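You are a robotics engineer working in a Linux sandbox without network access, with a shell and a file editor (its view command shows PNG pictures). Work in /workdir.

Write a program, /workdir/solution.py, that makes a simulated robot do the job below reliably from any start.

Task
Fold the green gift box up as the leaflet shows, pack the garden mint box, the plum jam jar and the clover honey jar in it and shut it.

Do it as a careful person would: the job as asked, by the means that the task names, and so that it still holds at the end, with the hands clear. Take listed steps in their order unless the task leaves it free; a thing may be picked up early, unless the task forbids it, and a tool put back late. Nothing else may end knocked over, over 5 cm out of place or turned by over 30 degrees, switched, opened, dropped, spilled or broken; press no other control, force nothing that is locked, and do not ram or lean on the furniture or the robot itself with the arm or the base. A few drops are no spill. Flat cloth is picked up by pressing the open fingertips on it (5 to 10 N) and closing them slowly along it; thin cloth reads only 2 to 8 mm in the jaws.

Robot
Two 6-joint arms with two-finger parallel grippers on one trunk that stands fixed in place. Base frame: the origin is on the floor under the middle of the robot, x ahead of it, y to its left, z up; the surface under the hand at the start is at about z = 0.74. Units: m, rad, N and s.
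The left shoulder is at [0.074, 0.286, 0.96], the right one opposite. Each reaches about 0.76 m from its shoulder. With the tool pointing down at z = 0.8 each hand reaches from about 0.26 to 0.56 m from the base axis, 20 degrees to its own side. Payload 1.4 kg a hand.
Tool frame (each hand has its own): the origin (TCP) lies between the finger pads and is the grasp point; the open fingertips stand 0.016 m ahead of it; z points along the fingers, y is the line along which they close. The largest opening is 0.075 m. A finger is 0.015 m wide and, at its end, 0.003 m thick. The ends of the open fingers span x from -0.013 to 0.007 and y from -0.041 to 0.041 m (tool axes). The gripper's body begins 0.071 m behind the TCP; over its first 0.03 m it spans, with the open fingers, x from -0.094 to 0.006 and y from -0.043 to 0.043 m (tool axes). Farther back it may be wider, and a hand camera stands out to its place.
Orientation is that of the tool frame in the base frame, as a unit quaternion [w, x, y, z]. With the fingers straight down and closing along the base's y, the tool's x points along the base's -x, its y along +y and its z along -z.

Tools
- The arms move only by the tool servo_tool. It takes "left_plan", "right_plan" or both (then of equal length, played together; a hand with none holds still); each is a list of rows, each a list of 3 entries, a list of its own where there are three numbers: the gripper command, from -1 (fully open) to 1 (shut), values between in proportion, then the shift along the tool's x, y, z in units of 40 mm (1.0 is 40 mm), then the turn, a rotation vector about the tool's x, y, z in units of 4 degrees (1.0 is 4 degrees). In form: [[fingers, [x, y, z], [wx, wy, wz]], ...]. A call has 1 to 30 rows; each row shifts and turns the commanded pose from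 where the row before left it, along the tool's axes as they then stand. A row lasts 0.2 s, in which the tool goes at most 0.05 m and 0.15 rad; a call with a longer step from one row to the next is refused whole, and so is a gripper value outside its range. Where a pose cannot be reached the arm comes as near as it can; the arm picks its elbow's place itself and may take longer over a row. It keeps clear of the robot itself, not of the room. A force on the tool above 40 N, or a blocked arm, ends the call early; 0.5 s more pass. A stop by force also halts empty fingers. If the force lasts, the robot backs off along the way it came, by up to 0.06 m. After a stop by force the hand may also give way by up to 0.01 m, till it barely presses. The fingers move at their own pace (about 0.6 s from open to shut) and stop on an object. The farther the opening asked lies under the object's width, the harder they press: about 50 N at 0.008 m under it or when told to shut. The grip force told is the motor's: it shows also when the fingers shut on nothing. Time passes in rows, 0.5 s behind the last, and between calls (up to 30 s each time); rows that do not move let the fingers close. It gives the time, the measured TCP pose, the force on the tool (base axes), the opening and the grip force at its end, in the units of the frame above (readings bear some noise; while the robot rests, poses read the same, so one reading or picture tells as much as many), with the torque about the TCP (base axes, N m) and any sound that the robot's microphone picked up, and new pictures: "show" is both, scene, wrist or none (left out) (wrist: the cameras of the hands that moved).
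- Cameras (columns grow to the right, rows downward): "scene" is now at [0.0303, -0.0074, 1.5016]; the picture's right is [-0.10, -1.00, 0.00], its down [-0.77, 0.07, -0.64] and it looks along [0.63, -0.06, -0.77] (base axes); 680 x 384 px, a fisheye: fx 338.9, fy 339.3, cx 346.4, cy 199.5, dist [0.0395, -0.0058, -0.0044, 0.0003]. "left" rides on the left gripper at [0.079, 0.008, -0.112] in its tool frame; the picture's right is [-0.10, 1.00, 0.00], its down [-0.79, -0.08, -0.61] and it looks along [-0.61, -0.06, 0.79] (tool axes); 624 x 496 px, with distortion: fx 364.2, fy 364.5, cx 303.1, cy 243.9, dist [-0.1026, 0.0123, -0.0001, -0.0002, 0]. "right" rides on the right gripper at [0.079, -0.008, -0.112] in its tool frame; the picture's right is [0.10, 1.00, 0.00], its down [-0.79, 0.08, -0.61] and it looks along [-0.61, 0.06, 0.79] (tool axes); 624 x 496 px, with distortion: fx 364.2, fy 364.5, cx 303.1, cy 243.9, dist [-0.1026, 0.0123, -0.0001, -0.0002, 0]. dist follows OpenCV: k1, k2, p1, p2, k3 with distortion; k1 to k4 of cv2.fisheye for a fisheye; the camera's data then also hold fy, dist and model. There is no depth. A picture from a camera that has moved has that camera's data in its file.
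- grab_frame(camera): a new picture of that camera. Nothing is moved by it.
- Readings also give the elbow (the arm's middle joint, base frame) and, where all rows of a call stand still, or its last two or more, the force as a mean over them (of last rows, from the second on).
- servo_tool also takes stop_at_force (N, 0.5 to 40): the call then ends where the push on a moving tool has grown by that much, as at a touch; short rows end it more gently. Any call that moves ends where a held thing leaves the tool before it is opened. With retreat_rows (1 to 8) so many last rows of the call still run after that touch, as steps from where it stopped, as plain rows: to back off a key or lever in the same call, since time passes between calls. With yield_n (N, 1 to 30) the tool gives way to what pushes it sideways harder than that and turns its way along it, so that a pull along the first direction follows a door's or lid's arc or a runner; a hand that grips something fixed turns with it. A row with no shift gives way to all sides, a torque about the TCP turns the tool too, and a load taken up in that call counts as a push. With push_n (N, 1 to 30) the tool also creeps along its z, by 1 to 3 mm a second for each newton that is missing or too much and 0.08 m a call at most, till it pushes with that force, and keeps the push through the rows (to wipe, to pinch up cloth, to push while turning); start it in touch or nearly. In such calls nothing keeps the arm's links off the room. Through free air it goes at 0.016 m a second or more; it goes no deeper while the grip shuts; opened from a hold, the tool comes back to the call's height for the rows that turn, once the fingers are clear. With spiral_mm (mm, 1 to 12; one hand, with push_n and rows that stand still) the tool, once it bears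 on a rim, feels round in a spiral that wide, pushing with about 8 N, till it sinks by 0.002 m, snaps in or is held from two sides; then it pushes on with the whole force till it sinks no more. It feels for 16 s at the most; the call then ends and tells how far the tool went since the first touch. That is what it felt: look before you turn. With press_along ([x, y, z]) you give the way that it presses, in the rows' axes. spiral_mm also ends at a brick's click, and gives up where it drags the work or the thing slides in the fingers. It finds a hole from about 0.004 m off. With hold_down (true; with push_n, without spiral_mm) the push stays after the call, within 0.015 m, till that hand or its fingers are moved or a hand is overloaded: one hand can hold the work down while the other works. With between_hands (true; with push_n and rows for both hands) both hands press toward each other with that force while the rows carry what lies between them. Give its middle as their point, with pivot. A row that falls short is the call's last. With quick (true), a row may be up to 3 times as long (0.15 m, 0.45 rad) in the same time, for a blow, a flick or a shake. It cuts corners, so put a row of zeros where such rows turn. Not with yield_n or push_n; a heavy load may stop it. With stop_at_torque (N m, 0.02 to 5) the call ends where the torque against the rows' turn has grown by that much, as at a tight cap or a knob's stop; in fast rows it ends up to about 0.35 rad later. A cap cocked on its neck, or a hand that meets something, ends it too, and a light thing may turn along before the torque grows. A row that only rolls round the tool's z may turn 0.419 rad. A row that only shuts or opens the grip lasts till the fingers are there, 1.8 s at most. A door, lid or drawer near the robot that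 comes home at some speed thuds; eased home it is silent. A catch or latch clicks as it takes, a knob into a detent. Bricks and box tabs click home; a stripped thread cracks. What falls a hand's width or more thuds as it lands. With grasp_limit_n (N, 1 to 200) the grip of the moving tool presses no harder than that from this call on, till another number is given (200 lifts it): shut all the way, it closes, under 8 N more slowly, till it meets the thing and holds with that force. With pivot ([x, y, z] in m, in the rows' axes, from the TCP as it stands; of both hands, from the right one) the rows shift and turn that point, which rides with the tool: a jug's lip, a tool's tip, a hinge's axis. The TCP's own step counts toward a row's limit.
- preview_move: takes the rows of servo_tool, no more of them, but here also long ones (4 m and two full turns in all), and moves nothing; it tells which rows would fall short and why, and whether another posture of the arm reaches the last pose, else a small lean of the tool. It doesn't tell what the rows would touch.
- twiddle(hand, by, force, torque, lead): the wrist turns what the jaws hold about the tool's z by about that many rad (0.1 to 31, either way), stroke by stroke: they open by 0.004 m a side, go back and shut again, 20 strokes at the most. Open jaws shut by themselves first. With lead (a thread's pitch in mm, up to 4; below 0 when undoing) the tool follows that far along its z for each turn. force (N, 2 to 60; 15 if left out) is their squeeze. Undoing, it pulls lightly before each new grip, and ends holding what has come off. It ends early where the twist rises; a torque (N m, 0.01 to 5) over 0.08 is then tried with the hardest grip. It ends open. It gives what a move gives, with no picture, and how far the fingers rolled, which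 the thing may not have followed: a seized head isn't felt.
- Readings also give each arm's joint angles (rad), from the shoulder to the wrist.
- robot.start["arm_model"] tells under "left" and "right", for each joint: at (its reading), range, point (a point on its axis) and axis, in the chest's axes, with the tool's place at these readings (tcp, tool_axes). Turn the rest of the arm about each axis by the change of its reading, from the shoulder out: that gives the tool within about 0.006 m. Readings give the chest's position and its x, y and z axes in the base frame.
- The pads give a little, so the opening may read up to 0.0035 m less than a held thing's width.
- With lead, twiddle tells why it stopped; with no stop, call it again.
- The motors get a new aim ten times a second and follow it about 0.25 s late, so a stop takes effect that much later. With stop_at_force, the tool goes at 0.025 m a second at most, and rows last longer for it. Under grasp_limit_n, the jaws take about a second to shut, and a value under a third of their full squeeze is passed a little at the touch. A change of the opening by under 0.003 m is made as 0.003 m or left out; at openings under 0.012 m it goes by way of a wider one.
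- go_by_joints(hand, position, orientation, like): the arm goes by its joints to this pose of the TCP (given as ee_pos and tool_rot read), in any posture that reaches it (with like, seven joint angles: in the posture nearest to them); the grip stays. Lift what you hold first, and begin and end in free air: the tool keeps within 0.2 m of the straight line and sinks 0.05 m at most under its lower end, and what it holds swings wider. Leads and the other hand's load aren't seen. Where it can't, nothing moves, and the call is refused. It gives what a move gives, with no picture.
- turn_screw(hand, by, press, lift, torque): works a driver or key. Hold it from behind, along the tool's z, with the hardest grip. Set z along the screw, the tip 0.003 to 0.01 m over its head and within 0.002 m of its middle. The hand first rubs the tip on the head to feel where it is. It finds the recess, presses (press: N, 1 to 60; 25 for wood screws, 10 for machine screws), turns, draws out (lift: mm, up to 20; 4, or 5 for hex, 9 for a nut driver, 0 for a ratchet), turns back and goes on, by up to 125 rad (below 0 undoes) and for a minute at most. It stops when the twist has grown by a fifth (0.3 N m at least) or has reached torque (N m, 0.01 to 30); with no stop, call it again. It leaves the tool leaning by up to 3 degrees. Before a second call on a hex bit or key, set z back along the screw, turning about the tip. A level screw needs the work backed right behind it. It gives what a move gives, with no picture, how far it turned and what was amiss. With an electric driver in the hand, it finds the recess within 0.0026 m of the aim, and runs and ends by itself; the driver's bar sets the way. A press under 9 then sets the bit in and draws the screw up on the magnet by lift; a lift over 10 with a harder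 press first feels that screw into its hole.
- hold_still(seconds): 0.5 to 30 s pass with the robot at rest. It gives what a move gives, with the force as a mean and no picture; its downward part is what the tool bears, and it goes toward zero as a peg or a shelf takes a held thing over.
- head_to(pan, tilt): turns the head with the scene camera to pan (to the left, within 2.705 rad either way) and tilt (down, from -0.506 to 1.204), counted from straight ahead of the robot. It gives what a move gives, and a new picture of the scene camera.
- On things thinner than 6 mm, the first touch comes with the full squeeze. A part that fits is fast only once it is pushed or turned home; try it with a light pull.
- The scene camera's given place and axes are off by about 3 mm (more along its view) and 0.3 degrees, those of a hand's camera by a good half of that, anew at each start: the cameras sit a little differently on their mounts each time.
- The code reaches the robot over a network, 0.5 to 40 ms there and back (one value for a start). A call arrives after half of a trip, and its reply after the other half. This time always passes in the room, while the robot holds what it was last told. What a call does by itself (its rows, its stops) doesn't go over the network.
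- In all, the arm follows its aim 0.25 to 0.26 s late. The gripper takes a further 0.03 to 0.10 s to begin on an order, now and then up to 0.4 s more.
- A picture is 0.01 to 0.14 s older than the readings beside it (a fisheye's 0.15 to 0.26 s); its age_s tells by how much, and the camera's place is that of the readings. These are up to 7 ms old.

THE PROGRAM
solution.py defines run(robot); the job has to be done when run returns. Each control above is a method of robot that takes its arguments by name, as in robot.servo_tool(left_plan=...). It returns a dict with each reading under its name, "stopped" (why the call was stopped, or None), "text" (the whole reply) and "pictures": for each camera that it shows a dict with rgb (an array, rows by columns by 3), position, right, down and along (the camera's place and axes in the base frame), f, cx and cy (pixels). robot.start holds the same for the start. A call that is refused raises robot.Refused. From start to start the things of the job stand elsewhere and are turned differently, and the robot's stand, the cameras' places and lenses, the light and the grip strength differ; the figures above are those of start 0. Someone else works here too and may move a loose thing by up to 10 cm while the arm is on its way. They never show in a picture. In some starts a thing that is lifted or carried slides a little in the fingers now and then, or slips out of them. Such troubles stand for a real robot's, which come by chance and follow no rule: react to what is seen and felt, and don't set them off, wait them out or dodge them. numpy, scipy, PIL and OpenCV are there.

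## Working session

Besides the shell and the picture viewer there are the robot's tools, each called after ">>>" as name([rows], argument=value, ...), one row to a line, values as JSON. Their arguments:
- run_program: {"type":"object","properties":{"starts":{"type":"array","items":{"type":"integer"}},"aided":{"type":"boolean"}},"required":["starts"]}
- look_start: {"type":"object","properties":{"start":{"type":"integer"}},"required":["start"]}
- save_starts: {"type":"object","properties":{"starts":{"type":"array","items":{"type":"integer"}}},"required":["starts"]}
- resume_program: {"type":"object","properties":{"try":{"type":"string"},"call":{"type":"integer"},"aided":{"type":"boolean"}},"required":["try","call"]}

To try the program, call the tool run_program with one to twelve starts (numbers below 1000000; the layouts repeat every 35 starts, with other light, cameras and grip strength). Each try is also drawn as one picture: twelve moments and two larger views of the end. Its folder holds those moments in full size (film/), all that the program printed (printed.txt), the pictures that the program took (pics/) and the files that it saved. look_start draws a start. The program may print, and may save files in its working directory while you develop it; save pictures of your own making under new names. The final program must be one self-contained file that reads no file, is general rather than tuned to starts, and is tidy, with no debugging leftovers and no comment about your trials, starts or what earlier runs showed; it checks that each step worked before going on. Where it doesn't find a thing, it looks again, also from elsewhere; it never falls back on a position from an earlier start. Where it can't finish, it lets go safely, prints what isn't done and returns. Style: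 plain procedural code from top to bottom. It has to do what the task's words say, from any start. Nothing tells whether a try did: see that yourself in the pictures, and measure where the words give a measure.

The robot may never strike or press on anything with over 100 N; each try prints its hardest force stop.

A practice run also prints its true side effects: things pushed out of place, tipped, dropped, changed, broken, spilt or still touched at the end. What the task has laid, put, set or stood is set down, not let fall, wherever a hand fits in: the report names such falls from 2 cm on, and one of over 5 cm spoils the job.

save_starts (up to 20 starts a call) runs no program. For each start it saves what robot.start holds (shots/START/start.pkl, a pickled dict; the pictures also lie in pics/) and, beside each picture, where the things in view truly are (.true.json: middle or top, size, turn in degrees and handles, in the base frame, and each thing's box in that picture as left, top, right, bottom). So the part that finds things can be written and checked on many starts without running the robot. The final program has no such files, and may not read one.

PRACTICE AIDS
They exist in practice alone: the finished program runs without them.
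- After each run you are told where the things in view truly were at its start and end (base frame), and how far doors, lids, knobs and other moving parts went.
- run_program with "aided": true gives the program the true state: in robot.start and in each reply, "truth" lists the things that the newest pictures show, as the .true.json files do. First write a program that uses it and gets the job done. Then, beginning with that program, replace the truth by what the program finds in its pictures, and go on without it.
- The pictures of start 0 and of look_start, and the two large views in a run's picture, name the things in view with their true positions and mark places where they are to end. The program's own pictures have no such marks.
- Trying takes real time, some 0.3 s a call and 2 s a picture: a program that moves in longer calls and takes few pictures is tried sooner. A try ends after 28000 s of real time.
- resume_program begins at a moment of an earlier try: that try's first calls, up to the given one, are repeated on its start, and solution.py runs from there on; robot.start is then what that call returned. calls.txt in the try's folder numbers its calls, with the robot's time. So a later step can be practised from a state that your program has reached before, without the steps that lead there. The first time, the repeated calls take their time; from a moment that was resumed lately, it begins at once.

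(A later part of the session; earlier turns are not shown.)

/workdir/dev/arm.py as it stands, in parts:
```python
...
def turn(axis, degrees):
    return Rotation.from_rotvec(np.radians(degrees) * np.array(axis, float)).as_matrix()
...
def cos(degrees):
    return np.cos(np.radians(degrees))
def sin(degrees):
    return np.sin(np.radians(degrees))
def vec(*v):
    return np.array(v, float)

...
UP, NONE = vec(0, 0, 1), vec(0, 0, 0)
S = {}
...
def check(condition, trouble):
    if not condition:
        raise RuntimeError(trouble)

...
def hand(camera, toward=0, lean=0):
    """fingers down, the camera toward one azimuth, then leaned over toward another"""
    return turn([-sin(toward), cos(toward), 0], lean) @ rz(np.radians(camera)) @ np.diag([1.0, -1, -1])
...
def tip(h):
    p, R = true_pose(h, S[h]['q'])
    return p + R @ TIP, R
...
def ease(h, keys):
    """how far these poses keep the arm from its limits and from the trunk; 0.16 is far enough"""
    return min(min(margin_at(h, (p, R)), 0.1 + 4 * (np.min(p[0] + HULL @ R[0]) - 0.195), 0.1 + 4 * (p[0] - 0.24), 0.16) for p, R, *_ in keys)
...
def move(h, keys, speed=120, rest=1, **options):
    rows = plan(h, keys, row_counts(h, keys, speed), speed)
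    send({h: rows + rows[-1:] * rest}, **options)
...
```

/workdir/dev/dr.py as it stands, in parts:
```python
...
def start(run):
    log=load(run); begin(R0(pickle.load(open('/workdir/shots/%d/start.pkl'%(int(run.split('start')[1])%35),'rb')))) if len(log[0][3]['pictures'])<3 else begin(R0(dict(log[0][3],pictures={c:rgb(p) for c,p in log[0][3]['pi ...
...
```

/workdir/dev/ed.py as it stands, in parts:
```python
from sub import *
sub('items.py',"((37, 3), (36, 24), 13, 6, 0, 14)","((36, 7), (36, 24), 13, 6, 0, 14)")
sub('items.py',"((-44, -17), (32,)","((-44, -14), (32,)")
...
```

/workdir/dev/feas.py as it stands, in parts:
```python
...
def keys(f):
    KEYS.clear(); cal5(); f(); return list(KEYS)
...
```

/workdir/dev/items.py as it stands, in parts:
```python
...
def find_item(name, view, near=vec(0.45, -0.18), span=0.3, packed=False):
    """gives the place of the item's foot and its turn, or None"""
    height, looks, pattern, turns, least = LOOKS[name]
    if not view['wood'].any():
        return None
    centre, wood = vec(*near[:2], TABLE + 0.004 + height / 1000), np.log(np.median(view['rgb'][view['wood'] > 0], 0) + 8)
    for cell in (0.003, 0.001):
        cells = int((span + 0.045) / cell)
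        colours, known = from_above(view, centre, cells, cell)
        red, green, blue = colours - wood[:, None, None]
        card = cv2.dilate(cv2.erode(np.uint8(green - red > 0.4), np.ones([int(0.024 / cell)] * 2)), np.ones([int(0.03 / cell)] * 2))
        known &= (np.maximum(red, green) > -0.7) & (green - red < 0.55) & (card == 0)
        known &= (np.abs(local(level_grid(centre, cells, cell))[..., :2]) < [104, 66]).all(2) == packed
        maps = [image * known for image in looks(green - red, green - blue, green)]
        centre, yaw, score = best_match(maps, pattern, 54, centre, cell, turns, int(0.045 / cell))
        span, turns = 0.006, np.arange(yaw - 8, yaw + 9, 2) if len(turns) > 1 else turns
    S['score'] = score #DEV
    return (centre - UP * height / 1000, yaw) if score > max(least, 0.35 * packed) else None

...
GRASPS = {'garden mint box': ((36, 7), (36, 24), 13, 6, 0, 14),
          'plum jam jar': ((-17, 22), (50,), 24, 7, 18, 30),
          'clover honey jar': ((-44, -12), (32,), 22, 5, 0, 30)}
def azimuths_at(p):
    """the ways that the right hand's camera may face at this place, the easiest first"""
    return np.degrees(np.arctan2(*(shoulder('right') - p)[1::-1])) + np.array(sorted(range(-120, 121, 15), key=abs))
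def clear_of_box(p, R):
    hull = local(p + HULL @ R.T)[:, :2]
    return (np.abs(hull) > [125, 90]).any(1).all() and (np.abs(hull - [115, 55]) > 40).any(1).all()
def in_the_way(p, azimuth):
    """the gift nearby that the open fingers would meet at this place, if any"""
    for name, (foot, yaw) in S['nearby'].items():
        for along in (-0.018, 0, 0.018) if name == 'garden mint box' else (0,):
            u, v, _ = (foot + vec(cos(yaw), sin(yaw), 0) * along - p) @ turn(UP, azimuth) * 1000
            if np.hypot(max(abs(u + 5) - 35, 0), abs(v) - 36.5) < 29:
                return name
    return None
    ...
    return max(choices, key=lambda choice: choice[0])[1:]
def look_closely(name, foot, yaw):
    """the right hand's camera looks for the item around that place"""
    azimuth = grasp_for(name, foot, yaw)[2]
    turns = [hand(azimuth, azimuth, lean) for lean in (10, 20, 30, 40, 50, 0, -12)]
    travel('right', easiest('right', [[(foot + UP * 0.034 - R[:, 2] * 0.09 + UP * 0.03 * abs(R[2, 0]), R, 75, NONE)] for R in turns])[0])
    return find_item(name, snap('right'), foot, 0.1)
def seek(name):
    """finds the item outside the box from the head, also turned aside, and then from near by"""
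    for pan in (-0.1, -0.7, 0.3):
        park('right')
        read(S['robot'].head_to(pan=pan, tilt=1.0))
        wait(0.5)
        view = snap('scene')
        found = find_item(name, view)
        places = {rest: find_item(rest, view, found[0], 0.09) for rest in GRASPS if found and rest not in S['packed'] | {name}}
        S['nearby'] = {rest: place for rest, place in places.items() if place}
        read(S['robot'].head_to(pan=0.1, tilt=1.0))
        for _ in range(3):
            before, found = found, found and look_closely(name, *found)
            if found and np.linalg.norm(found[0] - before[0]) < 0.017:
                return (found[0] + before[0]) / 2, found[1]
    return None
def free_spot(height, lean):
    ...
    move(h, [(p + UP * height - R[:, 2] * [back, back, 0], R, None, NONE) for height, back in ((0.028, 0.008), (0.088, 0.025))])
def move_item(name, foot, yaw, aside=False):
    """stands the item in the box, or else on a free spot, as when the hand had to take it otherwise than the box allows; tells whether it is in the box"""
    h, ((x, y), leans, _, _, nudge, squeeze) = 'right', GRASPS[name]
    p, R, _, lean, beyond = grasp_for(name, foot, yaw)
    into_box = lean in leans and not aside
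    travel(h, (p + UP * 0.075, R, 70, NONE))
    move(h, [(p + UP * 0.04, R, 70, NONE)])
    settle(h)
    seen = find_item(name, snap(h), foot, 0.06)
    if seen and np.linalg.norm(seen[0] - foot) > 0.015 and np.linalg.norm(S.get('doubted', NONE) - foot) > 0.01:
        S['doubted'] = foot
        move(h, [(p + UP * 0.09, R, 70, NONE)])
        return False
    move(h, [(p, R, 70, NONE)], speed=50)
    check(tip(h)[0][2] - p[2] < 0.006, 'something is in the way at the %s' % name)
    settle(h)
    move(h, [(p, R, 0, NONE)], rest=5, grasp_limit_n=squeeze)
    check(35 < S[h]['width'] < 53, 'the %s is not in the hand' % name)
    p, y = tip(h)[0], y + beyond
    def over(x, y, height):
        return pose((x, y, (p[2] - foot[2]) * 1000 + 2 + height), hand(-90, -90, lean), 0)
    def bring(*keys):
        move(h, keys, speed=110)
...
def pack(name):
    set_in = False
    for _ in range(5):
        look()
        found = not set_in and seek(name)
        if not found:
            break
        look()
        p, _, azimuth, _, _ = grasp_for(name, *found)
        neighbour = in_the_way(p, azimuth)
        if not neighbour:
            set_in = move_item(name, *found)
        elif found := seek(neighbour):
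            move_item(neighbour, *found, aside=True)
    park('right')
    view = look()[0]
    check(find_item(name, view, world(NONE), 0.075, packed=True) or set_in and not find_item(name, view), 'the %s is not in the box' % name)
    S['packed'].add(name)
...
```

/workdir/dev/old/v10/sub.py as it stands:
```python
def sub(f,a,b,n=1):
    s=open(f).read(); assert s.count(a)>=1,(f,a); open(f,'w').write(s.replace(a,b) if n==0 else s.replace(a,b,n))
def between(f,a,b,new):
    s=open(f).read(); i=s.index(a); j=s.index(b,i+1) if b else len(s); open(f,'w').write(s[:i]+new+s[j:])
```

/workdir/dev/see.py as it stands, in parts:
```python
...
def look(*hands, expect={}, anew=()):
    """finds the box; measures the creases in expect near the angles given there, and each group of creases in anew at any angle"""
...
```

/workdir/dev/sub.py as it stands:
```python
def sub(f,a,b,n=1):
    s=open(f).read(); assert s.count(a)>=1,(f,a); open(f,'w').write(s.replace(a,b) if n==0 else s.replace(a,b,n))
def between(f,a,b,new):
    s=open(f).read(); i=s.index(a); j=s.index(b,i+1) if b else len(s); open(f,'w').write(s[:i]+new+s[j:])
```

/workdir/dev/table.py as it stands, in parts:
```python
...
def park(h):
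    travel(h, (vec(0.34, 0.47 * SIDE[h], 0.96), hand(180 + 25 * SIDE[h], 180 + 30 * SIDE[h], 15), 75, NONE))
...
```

```bash
cd /workdir/dev && N=6 ./sm 094 | grep -v 'held thing'; W=150 ./lk 094_start49 700 860 '^item|^Try|^!' | head -24; python3 - <<'E'
from dr import *
log=start('094_start49')
print([(t['name'],t['centre'],t.get('size')) for t in log[0][3].get('truth',[]) if 'gift box' not in t['name']])
ns=[e[0] for e in log if e[0]>700 and e[3]['pictures'] and e[3]['at'].split(':')[0] in('seek','look_closely','move_item')]
print([(n,log[n][3]['at'],list(log[n][3]['pictures'])[0][0]) for n in ns[:14]])
E
```

```text
== 094_start37
1 Trying again, as the tuck flap is not in the hand
plum 0 clove 0 clove 0 
== 094_start38
plum 0 clove 0 clove 0 
== 094_start43
plum 0 clove 0 clove 0 
== 094_start45
plum 0 clove 0 clove 0 
== 094_start48
plum 0 clove 0 clove 0 
== 094_start49
2 Trying again, as something is in the way at the clover honey jar
1  raise RuntimeError(trouble)
1 RuntimeError: something is in the way at the clover honey jar
clove 0 garde 0 plum 0 
! #722 clamp:1 heard: click, click
item #747 garde s 0.88 ('err', ([0., 0]), -8) true [0.589, -0.325, 0.758] 0
item #747 plum s 0.00 None true [0.6, -0.16, 0.764] 0
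item #747 clove s 0.61 ('err', ([1., -1]), '') true [0.594, -0.243, 0.764] 0
item #751 garde r 1.14 ('err', ([0., -2]), -4) true [0.589, -0.325, 0.758] 0
item #757 garde r 1.02 ('err', ([2., -2]), 2) true [0.602, -0.298, 0.758] 0
item #764 garde s 0.90 ('err', ([-1., -1]), -4) true [0.602, -0.298, 0.758] 0
item #764 plum s 0.00 None true [0.6, -0.16, 0.764] 0
item #764 clove s 0.64 ('err', ([1., -1]), '') true [0.594, -0.243, 0.764] 0
item #768 garde r 1.14 ('err', ([1., -2]), -4) true [0.602, -0.298, 0.758] 0
item #774 clove s 0.63 ('err', ([1., -1]), '') true [0.594, -0.243, 0.764] 0
item #774 garde s 0.92 ('err', ([-2., -1]), -4) true [0.602, -0.298, 0.758] 0
item #774 plum s 0.81 ('err', ([1., -1]), '') true [0.6, -0.16, 0.764] 0
item #778 clove r 0.61 ('err', ([2., -2]), '') true [0.594, -0.243, 0.764] 0
item #784 clove r 0.11 None true [0.594, -0.243, 0.764] 0
Trying again, as something is in the way at the clover honey jar
item #801 garde s 0.88 ('err', ([0., -1]), -4) true [0.602, -0.298, 0.758] 0
item #801 plum s 0.00 None true [0.6, -0.16, 0.764] 0
item #801 clove s 0.65 ('err', ([2., -1]), '') true [0.594, -0.243, 0.764] 0
item #805 garde r 1.14 ('err', ([2., -2]), -4) true [0.602, -0.298, 0.758] 0
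item #811 clove s 0.65 ('err', ([2., -1]), '') true [0.594, -0.243, 0.764] 0
item #811 garde s 0.86 ('err', ([0., -1]), -4) true [0.602, -0.298, 0.758] 0
item #811 plum s 0.78 ('err', ([1., -1]), '') true [0.6, -0.16, 0.764] 0
item #815 clove r 0.59 ('err', ([2., -2]), '') true [0.594, -0.243, 0.764] 0
[('garden mint box', [0.589, -0.325, 0.758], [0.07, 0.045, 0.026]), ('plum jam jar', [0.6, -0.16, 0.764], [0.043, 0.043, 0.038]), ('clover honey jar', [0.594, -0.243, 0.764], [0.043, 0.043, 0.038])]
[(745, 'seek:4', 's'), (747, 'seek:6', 's'), (748, 'seek:10', 's'), (751, 'look_closely:5', 'r'), (757, 'move_item:8', 'r'), (762, 'seek:4', 's'), (764, 'seek:6', 's'), (765, 'seek:10', 's'), (768, 'look_closely:5', 'r'), (772, 'seek:4', 's'), (774, 'seek:6', 's'), (775, 'seek:10', 's'), (778, 'look_closely:5', 'r'), (784, 'move_item:8', 'r')]
```

```bash
cd /workdir/dev && W=130 ./lk 094_start49 778 792 '^ *m |^!'; RAW=1 python3 dr.py 094_start49 774 778 784; python3 - <<'E'
import cv2
a=cv2.imread('/workdir/dev/t.jpg'); import glob
f=sorted(glob.glob('/workdir/runs/094_start49/film/*'))[-1]; b=cv2.imread(f); print(f,b.shape)
b=cv2.resize(b,(int(b.shape[1]*496/b.shape[0]),496)); 
import numpy as np
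c=np.vstack([a[:,:1248],np.hstack([a[:,1248:],cv2.resize(b,(624,496))])]); cv2.imwrite('/workdir/dev/t.jpg',c)
E
```

```text
 m #780 move_item:6 r [390.7 146.8 60.4] err [-1 -5 -6] F [-1 -0 2] w 70.0 0.1
 m #783 move_item:7 settled r [392.4 155.9 69.6] err [1 4 4] F [-1 -3 0] w 70.0 0.1
 m #785 move_item:13 r [390.9 150.1 34.3] err [-0 -2 8] F [-0 -2 4] w 70.0 0.1
 m #787 persist:11 l [-355.9 -4.3 224.8] err [-3 -0 5] F [0 1 -1] w 75.0 0.0
 m #788 ease_off:3 r [391 152.3 36.6] err [0 1 3] F [-0 1 3] w 70.0 0.0
 m #789 withdraw:4 r [389.4 152 36.2] err [-2 1 3] F [0 1 1] w 75.0 0.2
 m #790 withdraw:9 r [390.1 134.9 65] err [-0 -0 1] F [1 3 -0] w 75.0 0.2
 m #791 withdraw:9 r [389.4 119.7 85.2] err [-1 1 1] F [-1 3 -1] w 75.0 0.1
 m #792 withdraw:9 r [388.9 117.3 149.6] err [-1 -2 -0] F [-1 -0 -1] w 75.0 0.0
/workdir/runs/094_start49/film/11_1033s.png (400, 640, 3)
```

View /workdir/dev/t.jpg

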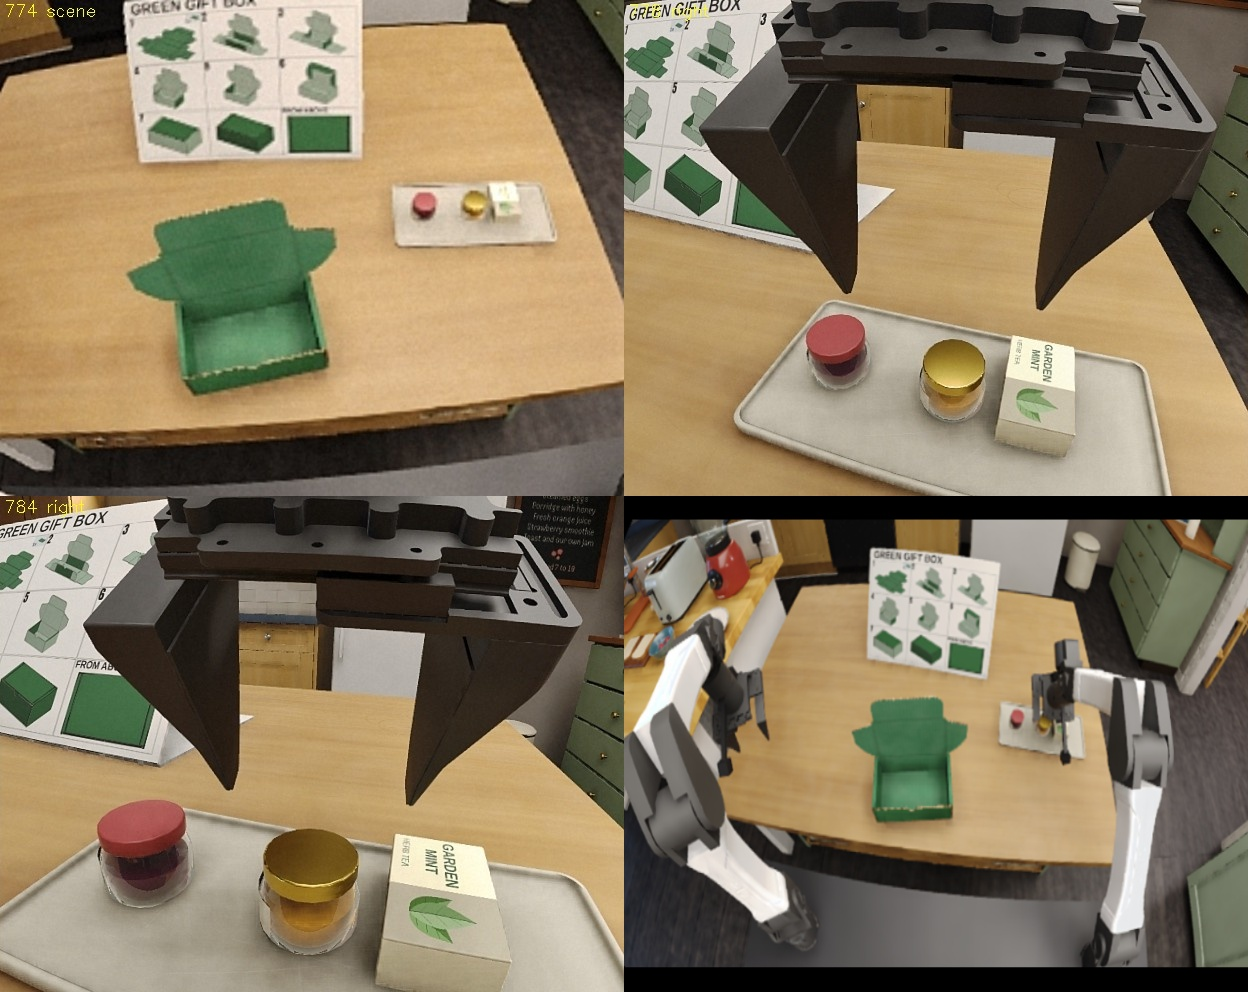

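```bash
cd /workdir/dev && python3 - <<'E'
from sub import *
between('items.py','def in_the_way(','def look_closely','''def clearance(name, p, azimuth, lean, width):
    """how far (mm) the open fingers at this item stay from the nearest other gift, and which that is"""
    gaps = [(5, None)]
    for rest in S['nearby'].keys() - {name}:
        (foot, yaw), mint = S['nearby'][rest], rest == 'garden mint box'
        thick = 3 + 0.35 * max(0, (26 if mint else 38) - (p[2] - foot[2]) * 1000) / cos(lean)
        for along in (-0.018, 0, 0.018) if mint else (0,):
            u, v, _ = (foot + vec(cos(yaw), sin(yaw), 0) * along - p) @ turn(UP, azimuth) * 1000
            gaps.append((np.hypot(max(abs(u + 5) - 35, 0), max(width / 2 - abs(v), abs(v) - width / 2 - thick, 0)) - 22, rest))
    return min(gaps, key=lambda gap: gap[0])
def grasp_for(name, foot, yaw):
    """for taking the item: the fingertips' place, the hand's azimuth, lean and opening, and how far beyond the middle it grips"""
    (_, y), leans, up, farthest, _, _ = GRASPS[name]
    choices = []
    for lean in (*leans, 12, 0, -12, -24):
        clear_of_lid = 50 - 92 * cos(lean) + 66 * sin(lean)
        beyond = min(farthest, clear_of_lid - y) if lean in leans else 0
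        for azimuth in (yaw, yaw + 180) if name == 'garden mint box' else azimuths_at(foot):
            p, R = foot + vec(-cos(azimuth) * beyond, -sin(azimuth) * beyond, up) / 1000, hand(azimuth, azimuth, lean)
            reach = ease('right', [(p, R), (p + UP * 0.06, R)])
            for width in (70, 60, 52) if clear_of_box(p, R) else ():
                room = max(-8, clearance(name, p, azimuth, lean, width)[0])
                choices.append((min(reach, 5 * reach) + 0.04 * (lean in leans) + 0.015 * room + 0.003 * width, p, azimuth, lean, width, beyond))
    check(choices, 'the %s stands too near the box' % name)
    return max(choices, key=lambda choice: choice[0])[1:]
def in_the_way(name):
    """the gift that hinders taking this one and is itself easier to take, if any"""
    room, rest = clearance(name, *grasp_for(name, *S['nearby'][name])[:4])
    return rest if room < 0 and clearance(rest, *grasp_for(rest, *S['nearby'][rest])[:4])[0] > room else None
''')
sub('items.py',"azimuth = grasp_for(name, foot, yaw)[2]","azimuth = grasp_for(name, foot, yaw)[1]")
sub('items.py',"""                return (found[0] + before[0]) / 2, found[1]
""","""                S['nearby'][name] = (found[0] + before[0]) / 2, found[1]
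                return True
""")
sub('items.py','''    return None
def free_spot''','''    return False
def free_spot''')
sub('items.py','"""finds the item outside the box from the head, also turned aside, and then from near by"""','"""finds the item outside the box from the head, also turned aside, and then from near by; notes it and its neighbours"""')
sub('items.py',"def move_item(name, foot, yaw, aside=False):","def move_item(name, aside=False):")
sub('items.py',"""    p, R, _, lean, beyond = grasp_for(name, foot, yaw)
    into_box = lean in leans and not aside
""","""    foot, yaw = S['nearby'][name]
    p, azimuth, lean, width, beyond = grasp_for(name, foot, yaw)
    R, into_box = hand(azimuth, azimuth, lean), lean in leans and not aside
""")
sub('items.py',"""    move(h, [(p + UP * 0.04, R, 70, NONE)])""","""    move(h, [(p + UP * 0.04, R, width, NONE)])""")
sub('items.py',"""    move(h, [(p, R, 70, NONE)], speed=50)
    check(tip(h)[0][2] - p[2] < 0.006,""","""    move(h, [(p, R, width, NONE)], speed=50)
    check(tip(h)[0][2] - p[2] < 0.01,""")
between('items.py',"        found = not set_in and seek(name)","    park('right')\n    view = look()[0]","""        if set_in or not seek(name):
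            break
        look()
        neighbour = in_the_way(name)
        if not neighbour:
            set_in = move_item(name)
        elif seek(neighbour):
            move_item(neighbour, aside=True)
""")
E
W=150 ./lk 094_start37 900 1100 'tuck|Try' | grep -A0 -B7 '^Try' | cut -c1-130; ./mk pack left 094_start49
```

```text
L #1070 fold_tuck:19 416 169 -87 err 1 -1 0 296/8,62/22,72/13 lid -4(-0) tuck 60(62) | F=90 rfe=90 ro=90 lfe=90 rt=87 lo=90 B=89 r
L #1074 grip_tuck:4 417 169 -87 err 2 -1 -0 294/9,90/38 lid -3(-0) tuck 60(62) | F=90 rfe=90 ro=90 lfe=90 rt=87 lo=90 B=89 ri=92 r
 m #1075 grip_tuck:6 r [94.7 25.5 198.6] err [-0 -2 -6] F [2 -3 1] w 32.0 0.1
 m #1078 grip_tuck:7 settled r [96.1 28 203.5] err [1 1 -1] F [-1 -1 -2] w 32.0 0.0
 m #1079 grip_tuck:8 r [44.5 53.9 204.7] err [-0 7 13] F [3 -3 2] w 32.0 0.0
 m #1082 grip_tuck:9 settled r [43.8 44.2 193] err [-1 -2 1] F [1 0 5] w 31.7 0.1
 m #1083 grip_tuck:10 r [44.4 40.2 185.4] err [-1 -6 -6] F [1 -0 4] w 0.0 31.2
Trying again, as the tuck flap is not in the hand
resume 094_start49 739
```

>>> resume_program(try="094_start49", call=739, aided=true)

```text
start 49: the program ran to its end; ended at 1162 s after 256 calls; force stops 0; side effects: none; picture: runs/095_start49/film.png
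truly, at the start (base frame, m): green gift box middle [0.443, 0.171, 0.741], turned -108.0 degrees; garden mint box middle [0.589, -0.325, 0.758], turned 176.0 degrees; plum jam jar middle [0.6, -0.16, 0.764], turned 176.0 degrees; clover honey jar middle [0.594, -0.243, 0.764], turned 176.0 degrees; green gift box right front ear middle [0.32, 0.084, 0.741], turned to -0.0 degrees (shut 90.0, open 0.0); green gift box right wall top middle [0.391, 0.015, 0.741], turned to 0.0 degrees (shut 90.0, open 0.0); green gift box right outer wall middle [0.402, 0.048, 0.741], turned to -0.0 degrees (shut 90.0, open 0.0); green gift box right inner wall middle [0.381, -0.018, 0.741], turned to 0.0 degrees (shut 90.0, open 0.0); green gift box front wall middle [0.357, 0.199, 0.741], turned to 0.0 degrees (shut 90.0, open 0.0); green gift box right back ear middle [0.49, 0.028, 0.741], turned to 0.0 degrees (shut 90.0, open 0.0); green gift box back wall middle [0.529, 0.143, 0.741], turned to -0.0 degrees (shut 90.0, open 0.0); green gift box left front ear middle [0.395, 0.314, 0.741], turned to -0.0 degrees (shut 90.0, open 0.0); green gift box left outer wall middle [0.483, 0.295, 0.741], turned to -0.0 degrees (shut 90.0, open 0.0); green gift box right lid wing middle [0.579, 0.01, 0.741], turned to 0.0 degrees (shut 90.0, open 0.0); green gift box left wall top middle [0.494, 0.328, 0.741], turned to 0.0 degrees (shut 90.0, open 0.0); green gift box lid middle [0.613, 0.116, 0.741], turned to -0.0 degrees (shut 90.0, open 0.0)
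truly, at the end (base frame, m): green gift box middle [0.391, 0.121, 0.741], turned -82.0 degrees; garden mint box middle [0.404, 0.083, 0.756], turned -170.0 degrees; green gift box inside top [0.395, 0.122, 0.743], turned -82.0 degrees; plum jam jar middle [0.424, 0.142, 0.762], turned 170.0 degrees; clover honey jar middle [0.378, 0.162, 0.762], turned 121.0 degrees; green gift box left lid wing middle [0.437, 0.239, 0.863], turned to -1.3 degrees (shut 90.0, open 0.0); green gift box left wall top middle [0.378, 0.215, 0.805], turned to 89.6 degrees (shut 90.0, open 0.0); green gift box left outer wall middle [0.377, 0.219, 0.773], turned to 89.6 degrees (shut 90.0, open 0.0); green gift box left inner wall middle [0.378, 0.212, 0.774], turned to 89.7 degrees (shut 90.0, open 0.0); green gift box left front ear middle [0.345, 0.211, 0.772], turned to 89.5 degrees (shut 90.0, open 0.0); green gift box lid middle [0.452, 0.13, 0.862], turned to -1.2 degrees (shut 90.0, open 0.0); green gift box tuck flap middle [0.456, 0.13, 0.947], turned to -1.2 degrees (shut 90.0, open 0.0); green gift box back wall middle [0.45, 0.129, 0.773], turned to 89.3 degrees (shut 90.0, open 0.0); green gift box front wall middle [0.332, 0.113, 0.773], turned to 89.3 degrees (shut 90.0, open 0.0); green gift box right wall top middle [0.404, 0.027, 0.805], turned to 87.8 degrees (shut 90.0, open 0.0); green gift box right inner wall middle [0.404, 0.031, 0.774], turned to 91.5 degrees (shut 90.0, open 0.0)
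truly, parts that move: green gift box right front ear turns from 90 (shut) to 0 (open) degrees: -0 at the start, -74.1 to 158.8 on the way, 89.5 at the end; green gift box right wall top turns from 90 (shut) to 0 (open) degrees: 0 at the start, -1 to 89.9 on the way, 87.8 at the end; green gift box right outer wall turns from 90 (shut) to 0 (open) degrees: -0 at the start, -0 to 90.5 on the way, 89.6 at the end; green gift box right inner wall turns from 90 (shut) to 0 (open) degrees: 0 at the start, 0 to 139.8 on the way, 91.5 at the end; green gift box front wall turns from 90 (shut) to 0 (open) degrees: 0 at the start, 0 to 159.8 on the way, 89.3 at the end; green gift box right back ear turns from 90 (shut) to 0 (open) degrees: 0 at the start, 0 to 149.4 on the way, 89.5 at the end; green gift box back wall turns from 90 (shut) to 0 (open) degrees: -0 at the start, -0.1 to 91.2 on the way, 89.3 at the end; green gift box left front ear turns from 90 (shut) to 0 (open) degrees: -0 at the start, -74.1 to 154.4 on the way, 89.5 at the end
```

```bash
cd /workdir/dev; N=5 ./sm 095; W=120 ./lk 095_start49 0 140 '^item.* r |move_item:1[0-9]|^Try' | head -16
```

```text
== 095_start49
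clove 0 clove 0 clove 0 
item #12 garde r 1.13 ('err', ([2., -1]), -4) true [0.589, -0.325, 0.758] 0
item #18 garde r 0.97 ('err', ([2., -2]), 2) true [0.602, -0.298, 0.758] 0
 m #19 move_item:12 r [473.7 136.9 111.6] err [1 2 5] F [-0 -1 -1] w 70.0 0.0
item #29 garde r 1.14 ('err', ([1., -2]), -4) true [0.602, -0.298, 0.758] 0
item #39 clove r 0.26 ('err', ([27., -56]), '') true [0.594, -0.243, 0.764] 0
item #41 clove r 0.55 ('err', ([5., 3]), '') true [0.594, -0.243, 0.764] 0
item #43 clove r 0.22 ('err', ([20., -58]), '') true [0.594, -0.243, 0.764] 0
item #52 clove r 0.25 ('err', ([25., -56]), '') true [0.594, -0.243, 0.764] 0
item #54 clove r 0.56 ('err', ([4., 3]), '') true [0.594, -0.243, 0.764] 0
item #56 clove r 0.71 ('err', ([5., -3]), '') true [0.594, -0.243, 0.764] 0
item #62 clove r 0.06 None true [0.594, -0.243, 0.764] 0
 m #63 move_item:14 r [386.9 149.6 23.8] err [1 -3 -2] F [-0 1 2] w 70.0 0.0
 m #66 move_item:16 settled r [383.8 139.4 13.8] err [-2 -13 -12] F [0 0 2] w 70.0 0.1
 m #67 move_item:17 r [383.8 139.5 13.8] err [-2 -13 -12] F [-0 -1 1] w 42.7 27.0
item #92 garde r 1.15 ('err', ([1., -2]), -4) true [0.602, -0.298, 0.758] 0
item #99 garde r 0.86 ('err', ([2., -3]), 2) true [0.602, -0.298, 0.758] 0
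```

```bash
cd /workdir/dev && ls && wc -l arm.py vis.py see.py table.py fold.py items.py lid.py main.py && cat mk
```

```text
arm.py
arm0.py
ba.py
base.py
blank0.py
blank1.py
c1.py
c2.py
c3.py
c4.py
c5.py
cal
cal.pkl
cal2.pkl
cam.py
chk.py
cm.py
d1.py
dbg.py
dr.py
ds.py
ed.py
f2.py
feas.py
fl.py
fold.py
fr.py
fr2.py
fr3.py
geo.py
hit.py
items.pkl
items.py
kin.py
lay.py
lg.py
lg2.py
lid.py
lk
log.pkl
main.py
marks.pkl
mk
motion.py
old
ortho.png
out.txt
pin.py
pin2.py
pr
pvx.pkl
see.py
sh.py
sm
st.py
stages.py
sub.py
t.jpg
t.png
t1.py
t10.py
t11.py
t12.py
t13.py
t14.py
t15.py
t16.py
t17.py
t18.py
t19.py
t2.png
t2.py
t20.py
t21.py
t22.py
t23.py
t24.py
t25.py
t26.py
t27.py
t28.py
t29.py
t3.py
t4.py
t5.py
t6.py
t7.py
t8.py
t9.py
table.py
tabs.py
tq.py
tv.py
v1.py
v2.py
v3.py
v4.py
vis.py
vis0.py
  281 arm.py
   31 vis.py
  228 see.py
  216 table.py
  458 fold.py
  201 items.py
  157 lid.py
   20 main.py
 1592 total
#!/usr/bin/env python3
# mk LASTSTAGE [MARK RUN...]
import sys,os,glob,pickle,re
os.chdir('/workdir/dev')
src=''.join(open(f).read() for f in ['arm.py','vis.py','see.py','table.py','fold.py','items.py','lid.py','dbg.py','stages.py'] if os.path.exists(f))
src+='\nLAST=%r\n'%sys.argv[1]
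if len(sys.argv)>2:
    R={}
    for pat in sys.argv[3:]:
      for run in sorted(glob.glob('/workdir/runs/'+pat+'*')):
        m=re.findall(r'MARK %s (\d+)'%sys.argv[2],open(run+'/out.txt').read())
        if not m: continue
        n=int(m[-1])+int(open(run+'/calls.txt').read().strip().split('\n')[-1].split()[0])-pickle.load(open(run+'/log.pkl','rb'))[-1][0]
        R[sys.argv[2],run]=pickle.load(open(run+'/marks.pkl','rb'))[sys.argv[2]]
        print('resume',os.path.basename(run),n)
    src+='\nRESUME=%r\n'%R
open('/workdir/solution.py','w').write(src); compile(src,'s','exec')
```

```bash
cd /workdir/dev && cat items.py
```

```text
# ---------------------------------------------------------------- finding the gifts
def ramp(values, low, high):
    return np.clip((values - low) / (high - low), 0, 1)
def lid_pattern(x, y):
    """a disc that stands out on each of four sides"""
    r = np.hypot(x, y)
    lid = (share(r < 21) + share((r > 15) & (r < 21))) / 2
    return [lid - share((r > 23) & (r < 31) & (x * cos(a) + y * sin(a) > 0.6 * r)) for a in range(0, 360, 90)]
def mint_pattern(x, y):
    """a leaf on one half of the top, and the other half brighter and white"""
    leaf, top = np.hypot(x - 18, y + 2.5), (np.abs(x) < 35) & (np.abs(y) < 22.5)
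    white, around = top & (x < 0), (np.abs(x + 17.5) < 23) & (np.abs(y) < 28)
    return [share(leaf < 9) - share(top & (leaf > 14) & (leaf < 26)), share(white) - (share(around & ~white) + share(top & ~white)) / 2, share(white)]
def mint_looks(green, yellow, light):
    leaf = ramp(2 * green + yellow, 0.1, 0.6) * ramp(green, 0.15, 0.28) * ramp(light, 0.42, 0.32)
    return [2 * leaf, 5 * np.clip(light, 0.05, 0.6), (yellow < -0.05) * (np.abs(green - 0.2) < 0.15)]
def plum_looks(green, yellow, light):
    return [ramp(-green - yellow, 0.15, 0.65) * (green < -0.05)] * 4
def honey_looks(green, yellow, light):
    return [ramp(light + yellow - green, -0.22, 0.4) * ramp(green, -0.1, -0.03)] * 4
# height at which it is sought (mm), its looks from how much greener, yellower and lighter than the table a place is, pattern, turns, least score
LOOKS = {'garden mint box': (26, mint_looks, mint_pattern, range(0, 360, 8), 0.5),
         'plum jam jar': (34, plum_looks, lid_pattern, [0], 0.3),
         'clover honey jar': (34, honey_looks, lid_pattern, [0], 0.17)}
def find_item(name, view, near=vec(0.45, -0.18), span=0.3, packed=False):
    """gives the place of the item's foot and its turn, or None"""
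    height, looks, pattern, turns, least = LOOKS[name]
    if not view['wood'].any():
        return None
    centre, wood = vec(*near[:2], TABLE + 0.004 + height / 1000), np.log(np.median(view['rgb'][view['wood'] > 0], 0) + 8)
    for cell in (0.003, 0.001):
        cells = int((span + 0.045) / cell)
        colours, known = from_above(view, centre, cells, cell)
        red, green, blue = colours - wood[:, None, None]
        card = cv2.dilate(cv2.erode(np.uint8(green - red > 0.4), np.ones([int(0.024 / cell)] * 2)), np.ones([int(0.03 / cell)] * 2))
        known &= (np.maximum(red, green) > -0.7) & (green - red < 0.55) & (card == 0)
        known &= (np.abs(local(level_grid(centre, cells, cell))[..., :2]) < [104, 66]).all(2) == packed
        maps = [image * known for image in looks(green - red, green - blue, green)]
        centre, yaw, score = best_match(maps, pattern, 54, centre, cell, turns, int(0.045 / cell))
        span, turns = 0.006, np.arange(yaw - 8, yaw + 9, 2) if len(turns) > 1 else turns
    S['score'] = score #DEV
    return (centre - UP * height / 1000, yaw) if score > max(least, 0.35 * packed) else None

# ---------------------------------------------------------------- packing the gifts
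# place in the box, leans of the hand that the box allows, fingertips above the foot and beyond the middle, nudge toward the back wall (mm), squeeze
GRASPS = {'garden mint box': ((36, 7), (36, 24), 13, 6, 0, 14),
          'plum jam jar': ((-17, 22), (50,), 24, 7, 18, 30),
          'clover honey jar': ((-44, -12), (32,), 22, 5, 0, 30)}
def azimuths_at(p):
    """the ways that the right hand's camera may face at this place, the easiest first"""
    return np.degrees(np.arctan2(*(shoulder('right') - p)[1::-1])) + np.array(sorted(range(-120, 121, 15), key=abs))
def clear_of_box(p, R):
    hull = local(p + HULL @ R.T)[:, :2]
    return (np.abs(hull) > [125, 90]).any(1).all() and (np.abs(hull - [115, 55]) > 40).any(1).all()
def clearance(name, p, azimuth, lean, width):
    """how far (mm) the open fingers at this item stay from the nearest other gift, and which that is"""
    gaps = [(5, None)]
    for rest in S['nearby'].keys() - {name}:
        (foot, yaw), mint = S['nearby'][rest], rest == 'garden mint box'
        thick = 3 + 0.35 * max(0, (26 if mint else 38) - (p[2] - foot[2]) * 1000) / cos(lean)
        for along in (-0.018, 0, 0.018) if mint else (0,):
            u, v, _ = (foot + vec(cos(yaw), sin(yaw), 0) * along - p) @ turn(UP, azimuth) * 1000
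            gaps.append((np.hypot(max(abs(u + 5) - 35, 0), max(width / 2 - abs(v), abs(v) - width / 2 - thick, 0)) - 22, rest))
    return min(gaps, key=lambda gap: gap[0])
def grasp_for(name, foot, yaw):
    """for taking the item: the fingertips' place, the hand's azimuth, lean and opening, and how far beyond the middle it grips"""
    (_, y), leans, up, farthest, _, _ = GRASPS[name]
    choices = []
    for lean in (*leans, 12, 0, -12, -24):
        clear_of_lid = 50 - 92 * cos(lean) + 66 * sin(lean)
        beyond = min(farthest, clear_of_lid - y) if lean in leans else 0
        for azimuth in (yaw, yaw + 180) if name == 'garden mint box' else azimuths_at(foot):
            p, R = foot + vec(-cos(azimuth) * beyond, -sin(azimuth) * beyond, up) / 1000, hand(azimuth, azimuth, lean)
            reach = ease('right', [(p, R), (p + UP * 0.06, R)])
            for width in (70, 60, 52) if clear_of_box(p, R) else ():
                room = max(-8, clearance(name, p, azimuth, lean, width)[0])
                choices.append((min(reach, 5 * reach) + 0.04 * (lean in leans) + 0.015 * room + 0.003 * width, p, azimuth, lean, width, beyond))
    check(choices, 'the %s stands too near the box' % name)
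    return max(choices, key=lambda choice: choice[0])[1:]
def in_the_way(name):
    """the gift that hinders taking this one and is itself easier to take, if any"""
    room, rest = clearance(name, *grasp_for(name, *S['nearby'][name])[:4])
    return rest if room < 0 and clearance(rest, *grasp_for(rest, *S['nearby'][rest])[:4])[0] > room else None
def look_closely(name, foot, yaw):
    """the right hand's camera looks for the item around that place"""
    azimuth = grasp_for(name, foot, yaw)[1]
    turns = [hand(azimuth, azimuth, lean) for lean in (10, 20, 30, 40, 50, 0, -12)]
    travel('right', easiest('right', [[(foot + UP * 0.034 - R[:, 2] * 0.09 + UP * 0.03 * abs(R[2, 0]), R, 75, NONE)] for R in turns])[0])
    return find_item(name, snap('right'), foot, 0.1)
def seek(name):
    """finds the item outside the box from the head, also turned aside, and then from near by; notes it and its neighbours"""
    for pan in (-0.1, -0.7, 0.3):
        park('right')
        read(S['robot'].head_to(pan=pan, tilt=1.0))
        wait(0.5)
        view = snap('scene')
        found = find_item(name, view)
        places = {rest: find_item(rest, view, found[0], 0.09) for rest in GRASPS if found and rest not in S['packed'] | {name}}
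        S['nearby'] = {rest: place for rest, place in places.items() if place}
        read(S['robot'].head_to(pan=0.1, tilt=1.0))
        for _ in range(3):
            before, found = found, found and look_closely(name, *found)
            if found and np.linalg.norm(found[0] - before[0]) < 0.017:
                S['nearby'][name] = (found[0] + before[0]) / 2, found[1]
                return True
    return False
def free_spot(height, lean):
    """a pose over the bare table at which the hand can set its item down and take it up again leaning more"""
    centre = vec(0.4, -0.2, TABLE)
    room = cv2.distanceTransform(np.uint8(wooden(*from_above(snap('scene'), centre, 60, 0.004)[0])), cv2.DIST_L2, 3) * 0.004
    inner = np.s_[40:81:4, 20:93:4]
    spots = level_grid(centre, 60, 0.004)[inner][room[inner] > 0.058]
    choices = [[(p + UP * (height + lift), hand(azimuth, azimuth, degrees)) for lift, degrees in ((0, lean), (0.06, lean), (0, 30))]
               for p in sorted(spots, key=lambda p: np.linalg.norm(p - centre)) for azimuth in azimuths_at(p)[::2]]
    choices = [keys for keys in choices if all(clear_of_box(*key) for key in keys)]
    check(choices, 'there is no free spot on the table')
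    return easiest('right', choices)[0]
def set_down(p, R, nudge=NONE):
    """lowers the held item till it stands; tells whether the fingertips came down to that place"""
    h = 'right'
    move(h, [(p + UP * 0.047, R, 0, NONE)], speed=90)
    settle(h)
    move(h, [(p + UP * 0.014, R, 0, NONE), (p + UP * 0.011 + nudge, R, 0, NONE), (p + nudge, R, 0, -3 * UP)], speed=40, rest=2)
    if S[h]['force'][2] < 3:
        bear(h, 6)
    return tip(h)[0][2] - p[2] < 0.017
def release_item():
    h = 'right'
    p, R = ease_off(h)
    move(h, [(p, R, S[h]['width'] + 9, NONE)], rest=2, grasp_limit_n=200)
    move(h, [(p + UP * height - R[:, 2] * [back, back, 0], R, None, NONE) for height, back in ((0.028, 0.008), (0.088, 0.025))])
def move_item(name, aside=False):
    """stands the item in the box, or else on a free spot, as when the hand had to take it otherwise than the box allows; tells whether it is in the box"""
    h, ((x, y), leans, _, _, nudge, squeeze) = 'right', GRASPS[name]
    foot, yaw = S['nearby'][name]
    p, azimuth, lean, width, beyond = grasp_for(name, foot, yaw)
    R, into_box = hand(azimuth, azimuth, lean), lean in leans and not aside
    travel(h, (p + UP * 0.075, R, 70, NONE))
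    move(h, [(p + UP * 0.04, R, width, NONE)])
    settle(h)
    seen = find_item(name, snap(h), foot, 0.06)
    if seen and np.linalg.norm(seen[0] - foot) > 0.015 and np.linalg.norm(S.get('doubted', NONE) - foot) > 0.01:
        S['doubted'] = foot
        move(h, [(p + UP * 0.09, R, 70, NONE)])
        return False
    move(h, [(p, R, width, NONE)], speed=50)
    check(tip(h)[0][2] - p[2] < 0.01, 'something is in the way at the %s' % name)
    settle(h)
    move(h, [(p, R, 0, NONE)], rest=5, grasp_limit_n=squeeze)
    check(35 < S[h]['width'] < 53, 'the %s is not in the hand' % name)
    p, y = tip(h)[0], y + beyond
    def over(x, y, height):
        return pose((x, y, (p[2] - foot[2]) * 1000 + 2 + height), hand(-90, -90, lean), 0)
    def bring(*keys):
        move(h, keys, speed=110)
        check(S[h]['width'] > 30, 'the %s has slipped out' % name)
    try:
        bring((p + UP * 0.055, R, 0, NONE))
        if into_box:
            bring(over(155, -15, 85), over(x, y - 4, 85))
            look()
            bring(over(x, y - 4, 85))
            stands = any(set_down(*over(x, y + shift, 0)[:2], world((0, nudge, 0)) - world(NONE)) for shift in (0, -7, 7))
        else:
            spot, turned = free_spot(p[2] - foot[2], lean)
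            bring((spot + UP * 0.065, turned, 0, NONE))
            stands = set_down(spot, turned)
        check(stands, 'the %s finds no room' % name)
    except RuntimeError:
        if S[h]['width'] > 30:
            here, turned = ease_off(h)
            move(h, [(vec(*here[:2], p[2] + 0.09), turned, 0, NONE), (p + UP * 0.09, R, 0, NONE)])
            set_down(p, R)
            release_item()
        raise
    release_item()
    if into_box:
        move(h, [over(170, -20, 90)[:2] + (None, NONE)])
    return into_box
def pack(name):
    set_in = False
    for _ in range(5):
        look()
        if set_in or not seek(name):
            break
        look()
        neighbour = in_the_way(name)
        if not neighbour:
            set_in = move_item(name)
        elif seek(neighbour):
            move_item(neighbour, aside=True)
    park('right')
    view = look()[0]
    check(find_item(name, view, world(NONE), 0.075, packed=True) or set_in and not find_item(name, view), 'the %s is not in the box' % name)
    S['packed'].add(name)
def pack_all():
    park('left')
    for name in GRASPS:
        persist(pack, name, hands=['right'])
    stand_by('left')
```

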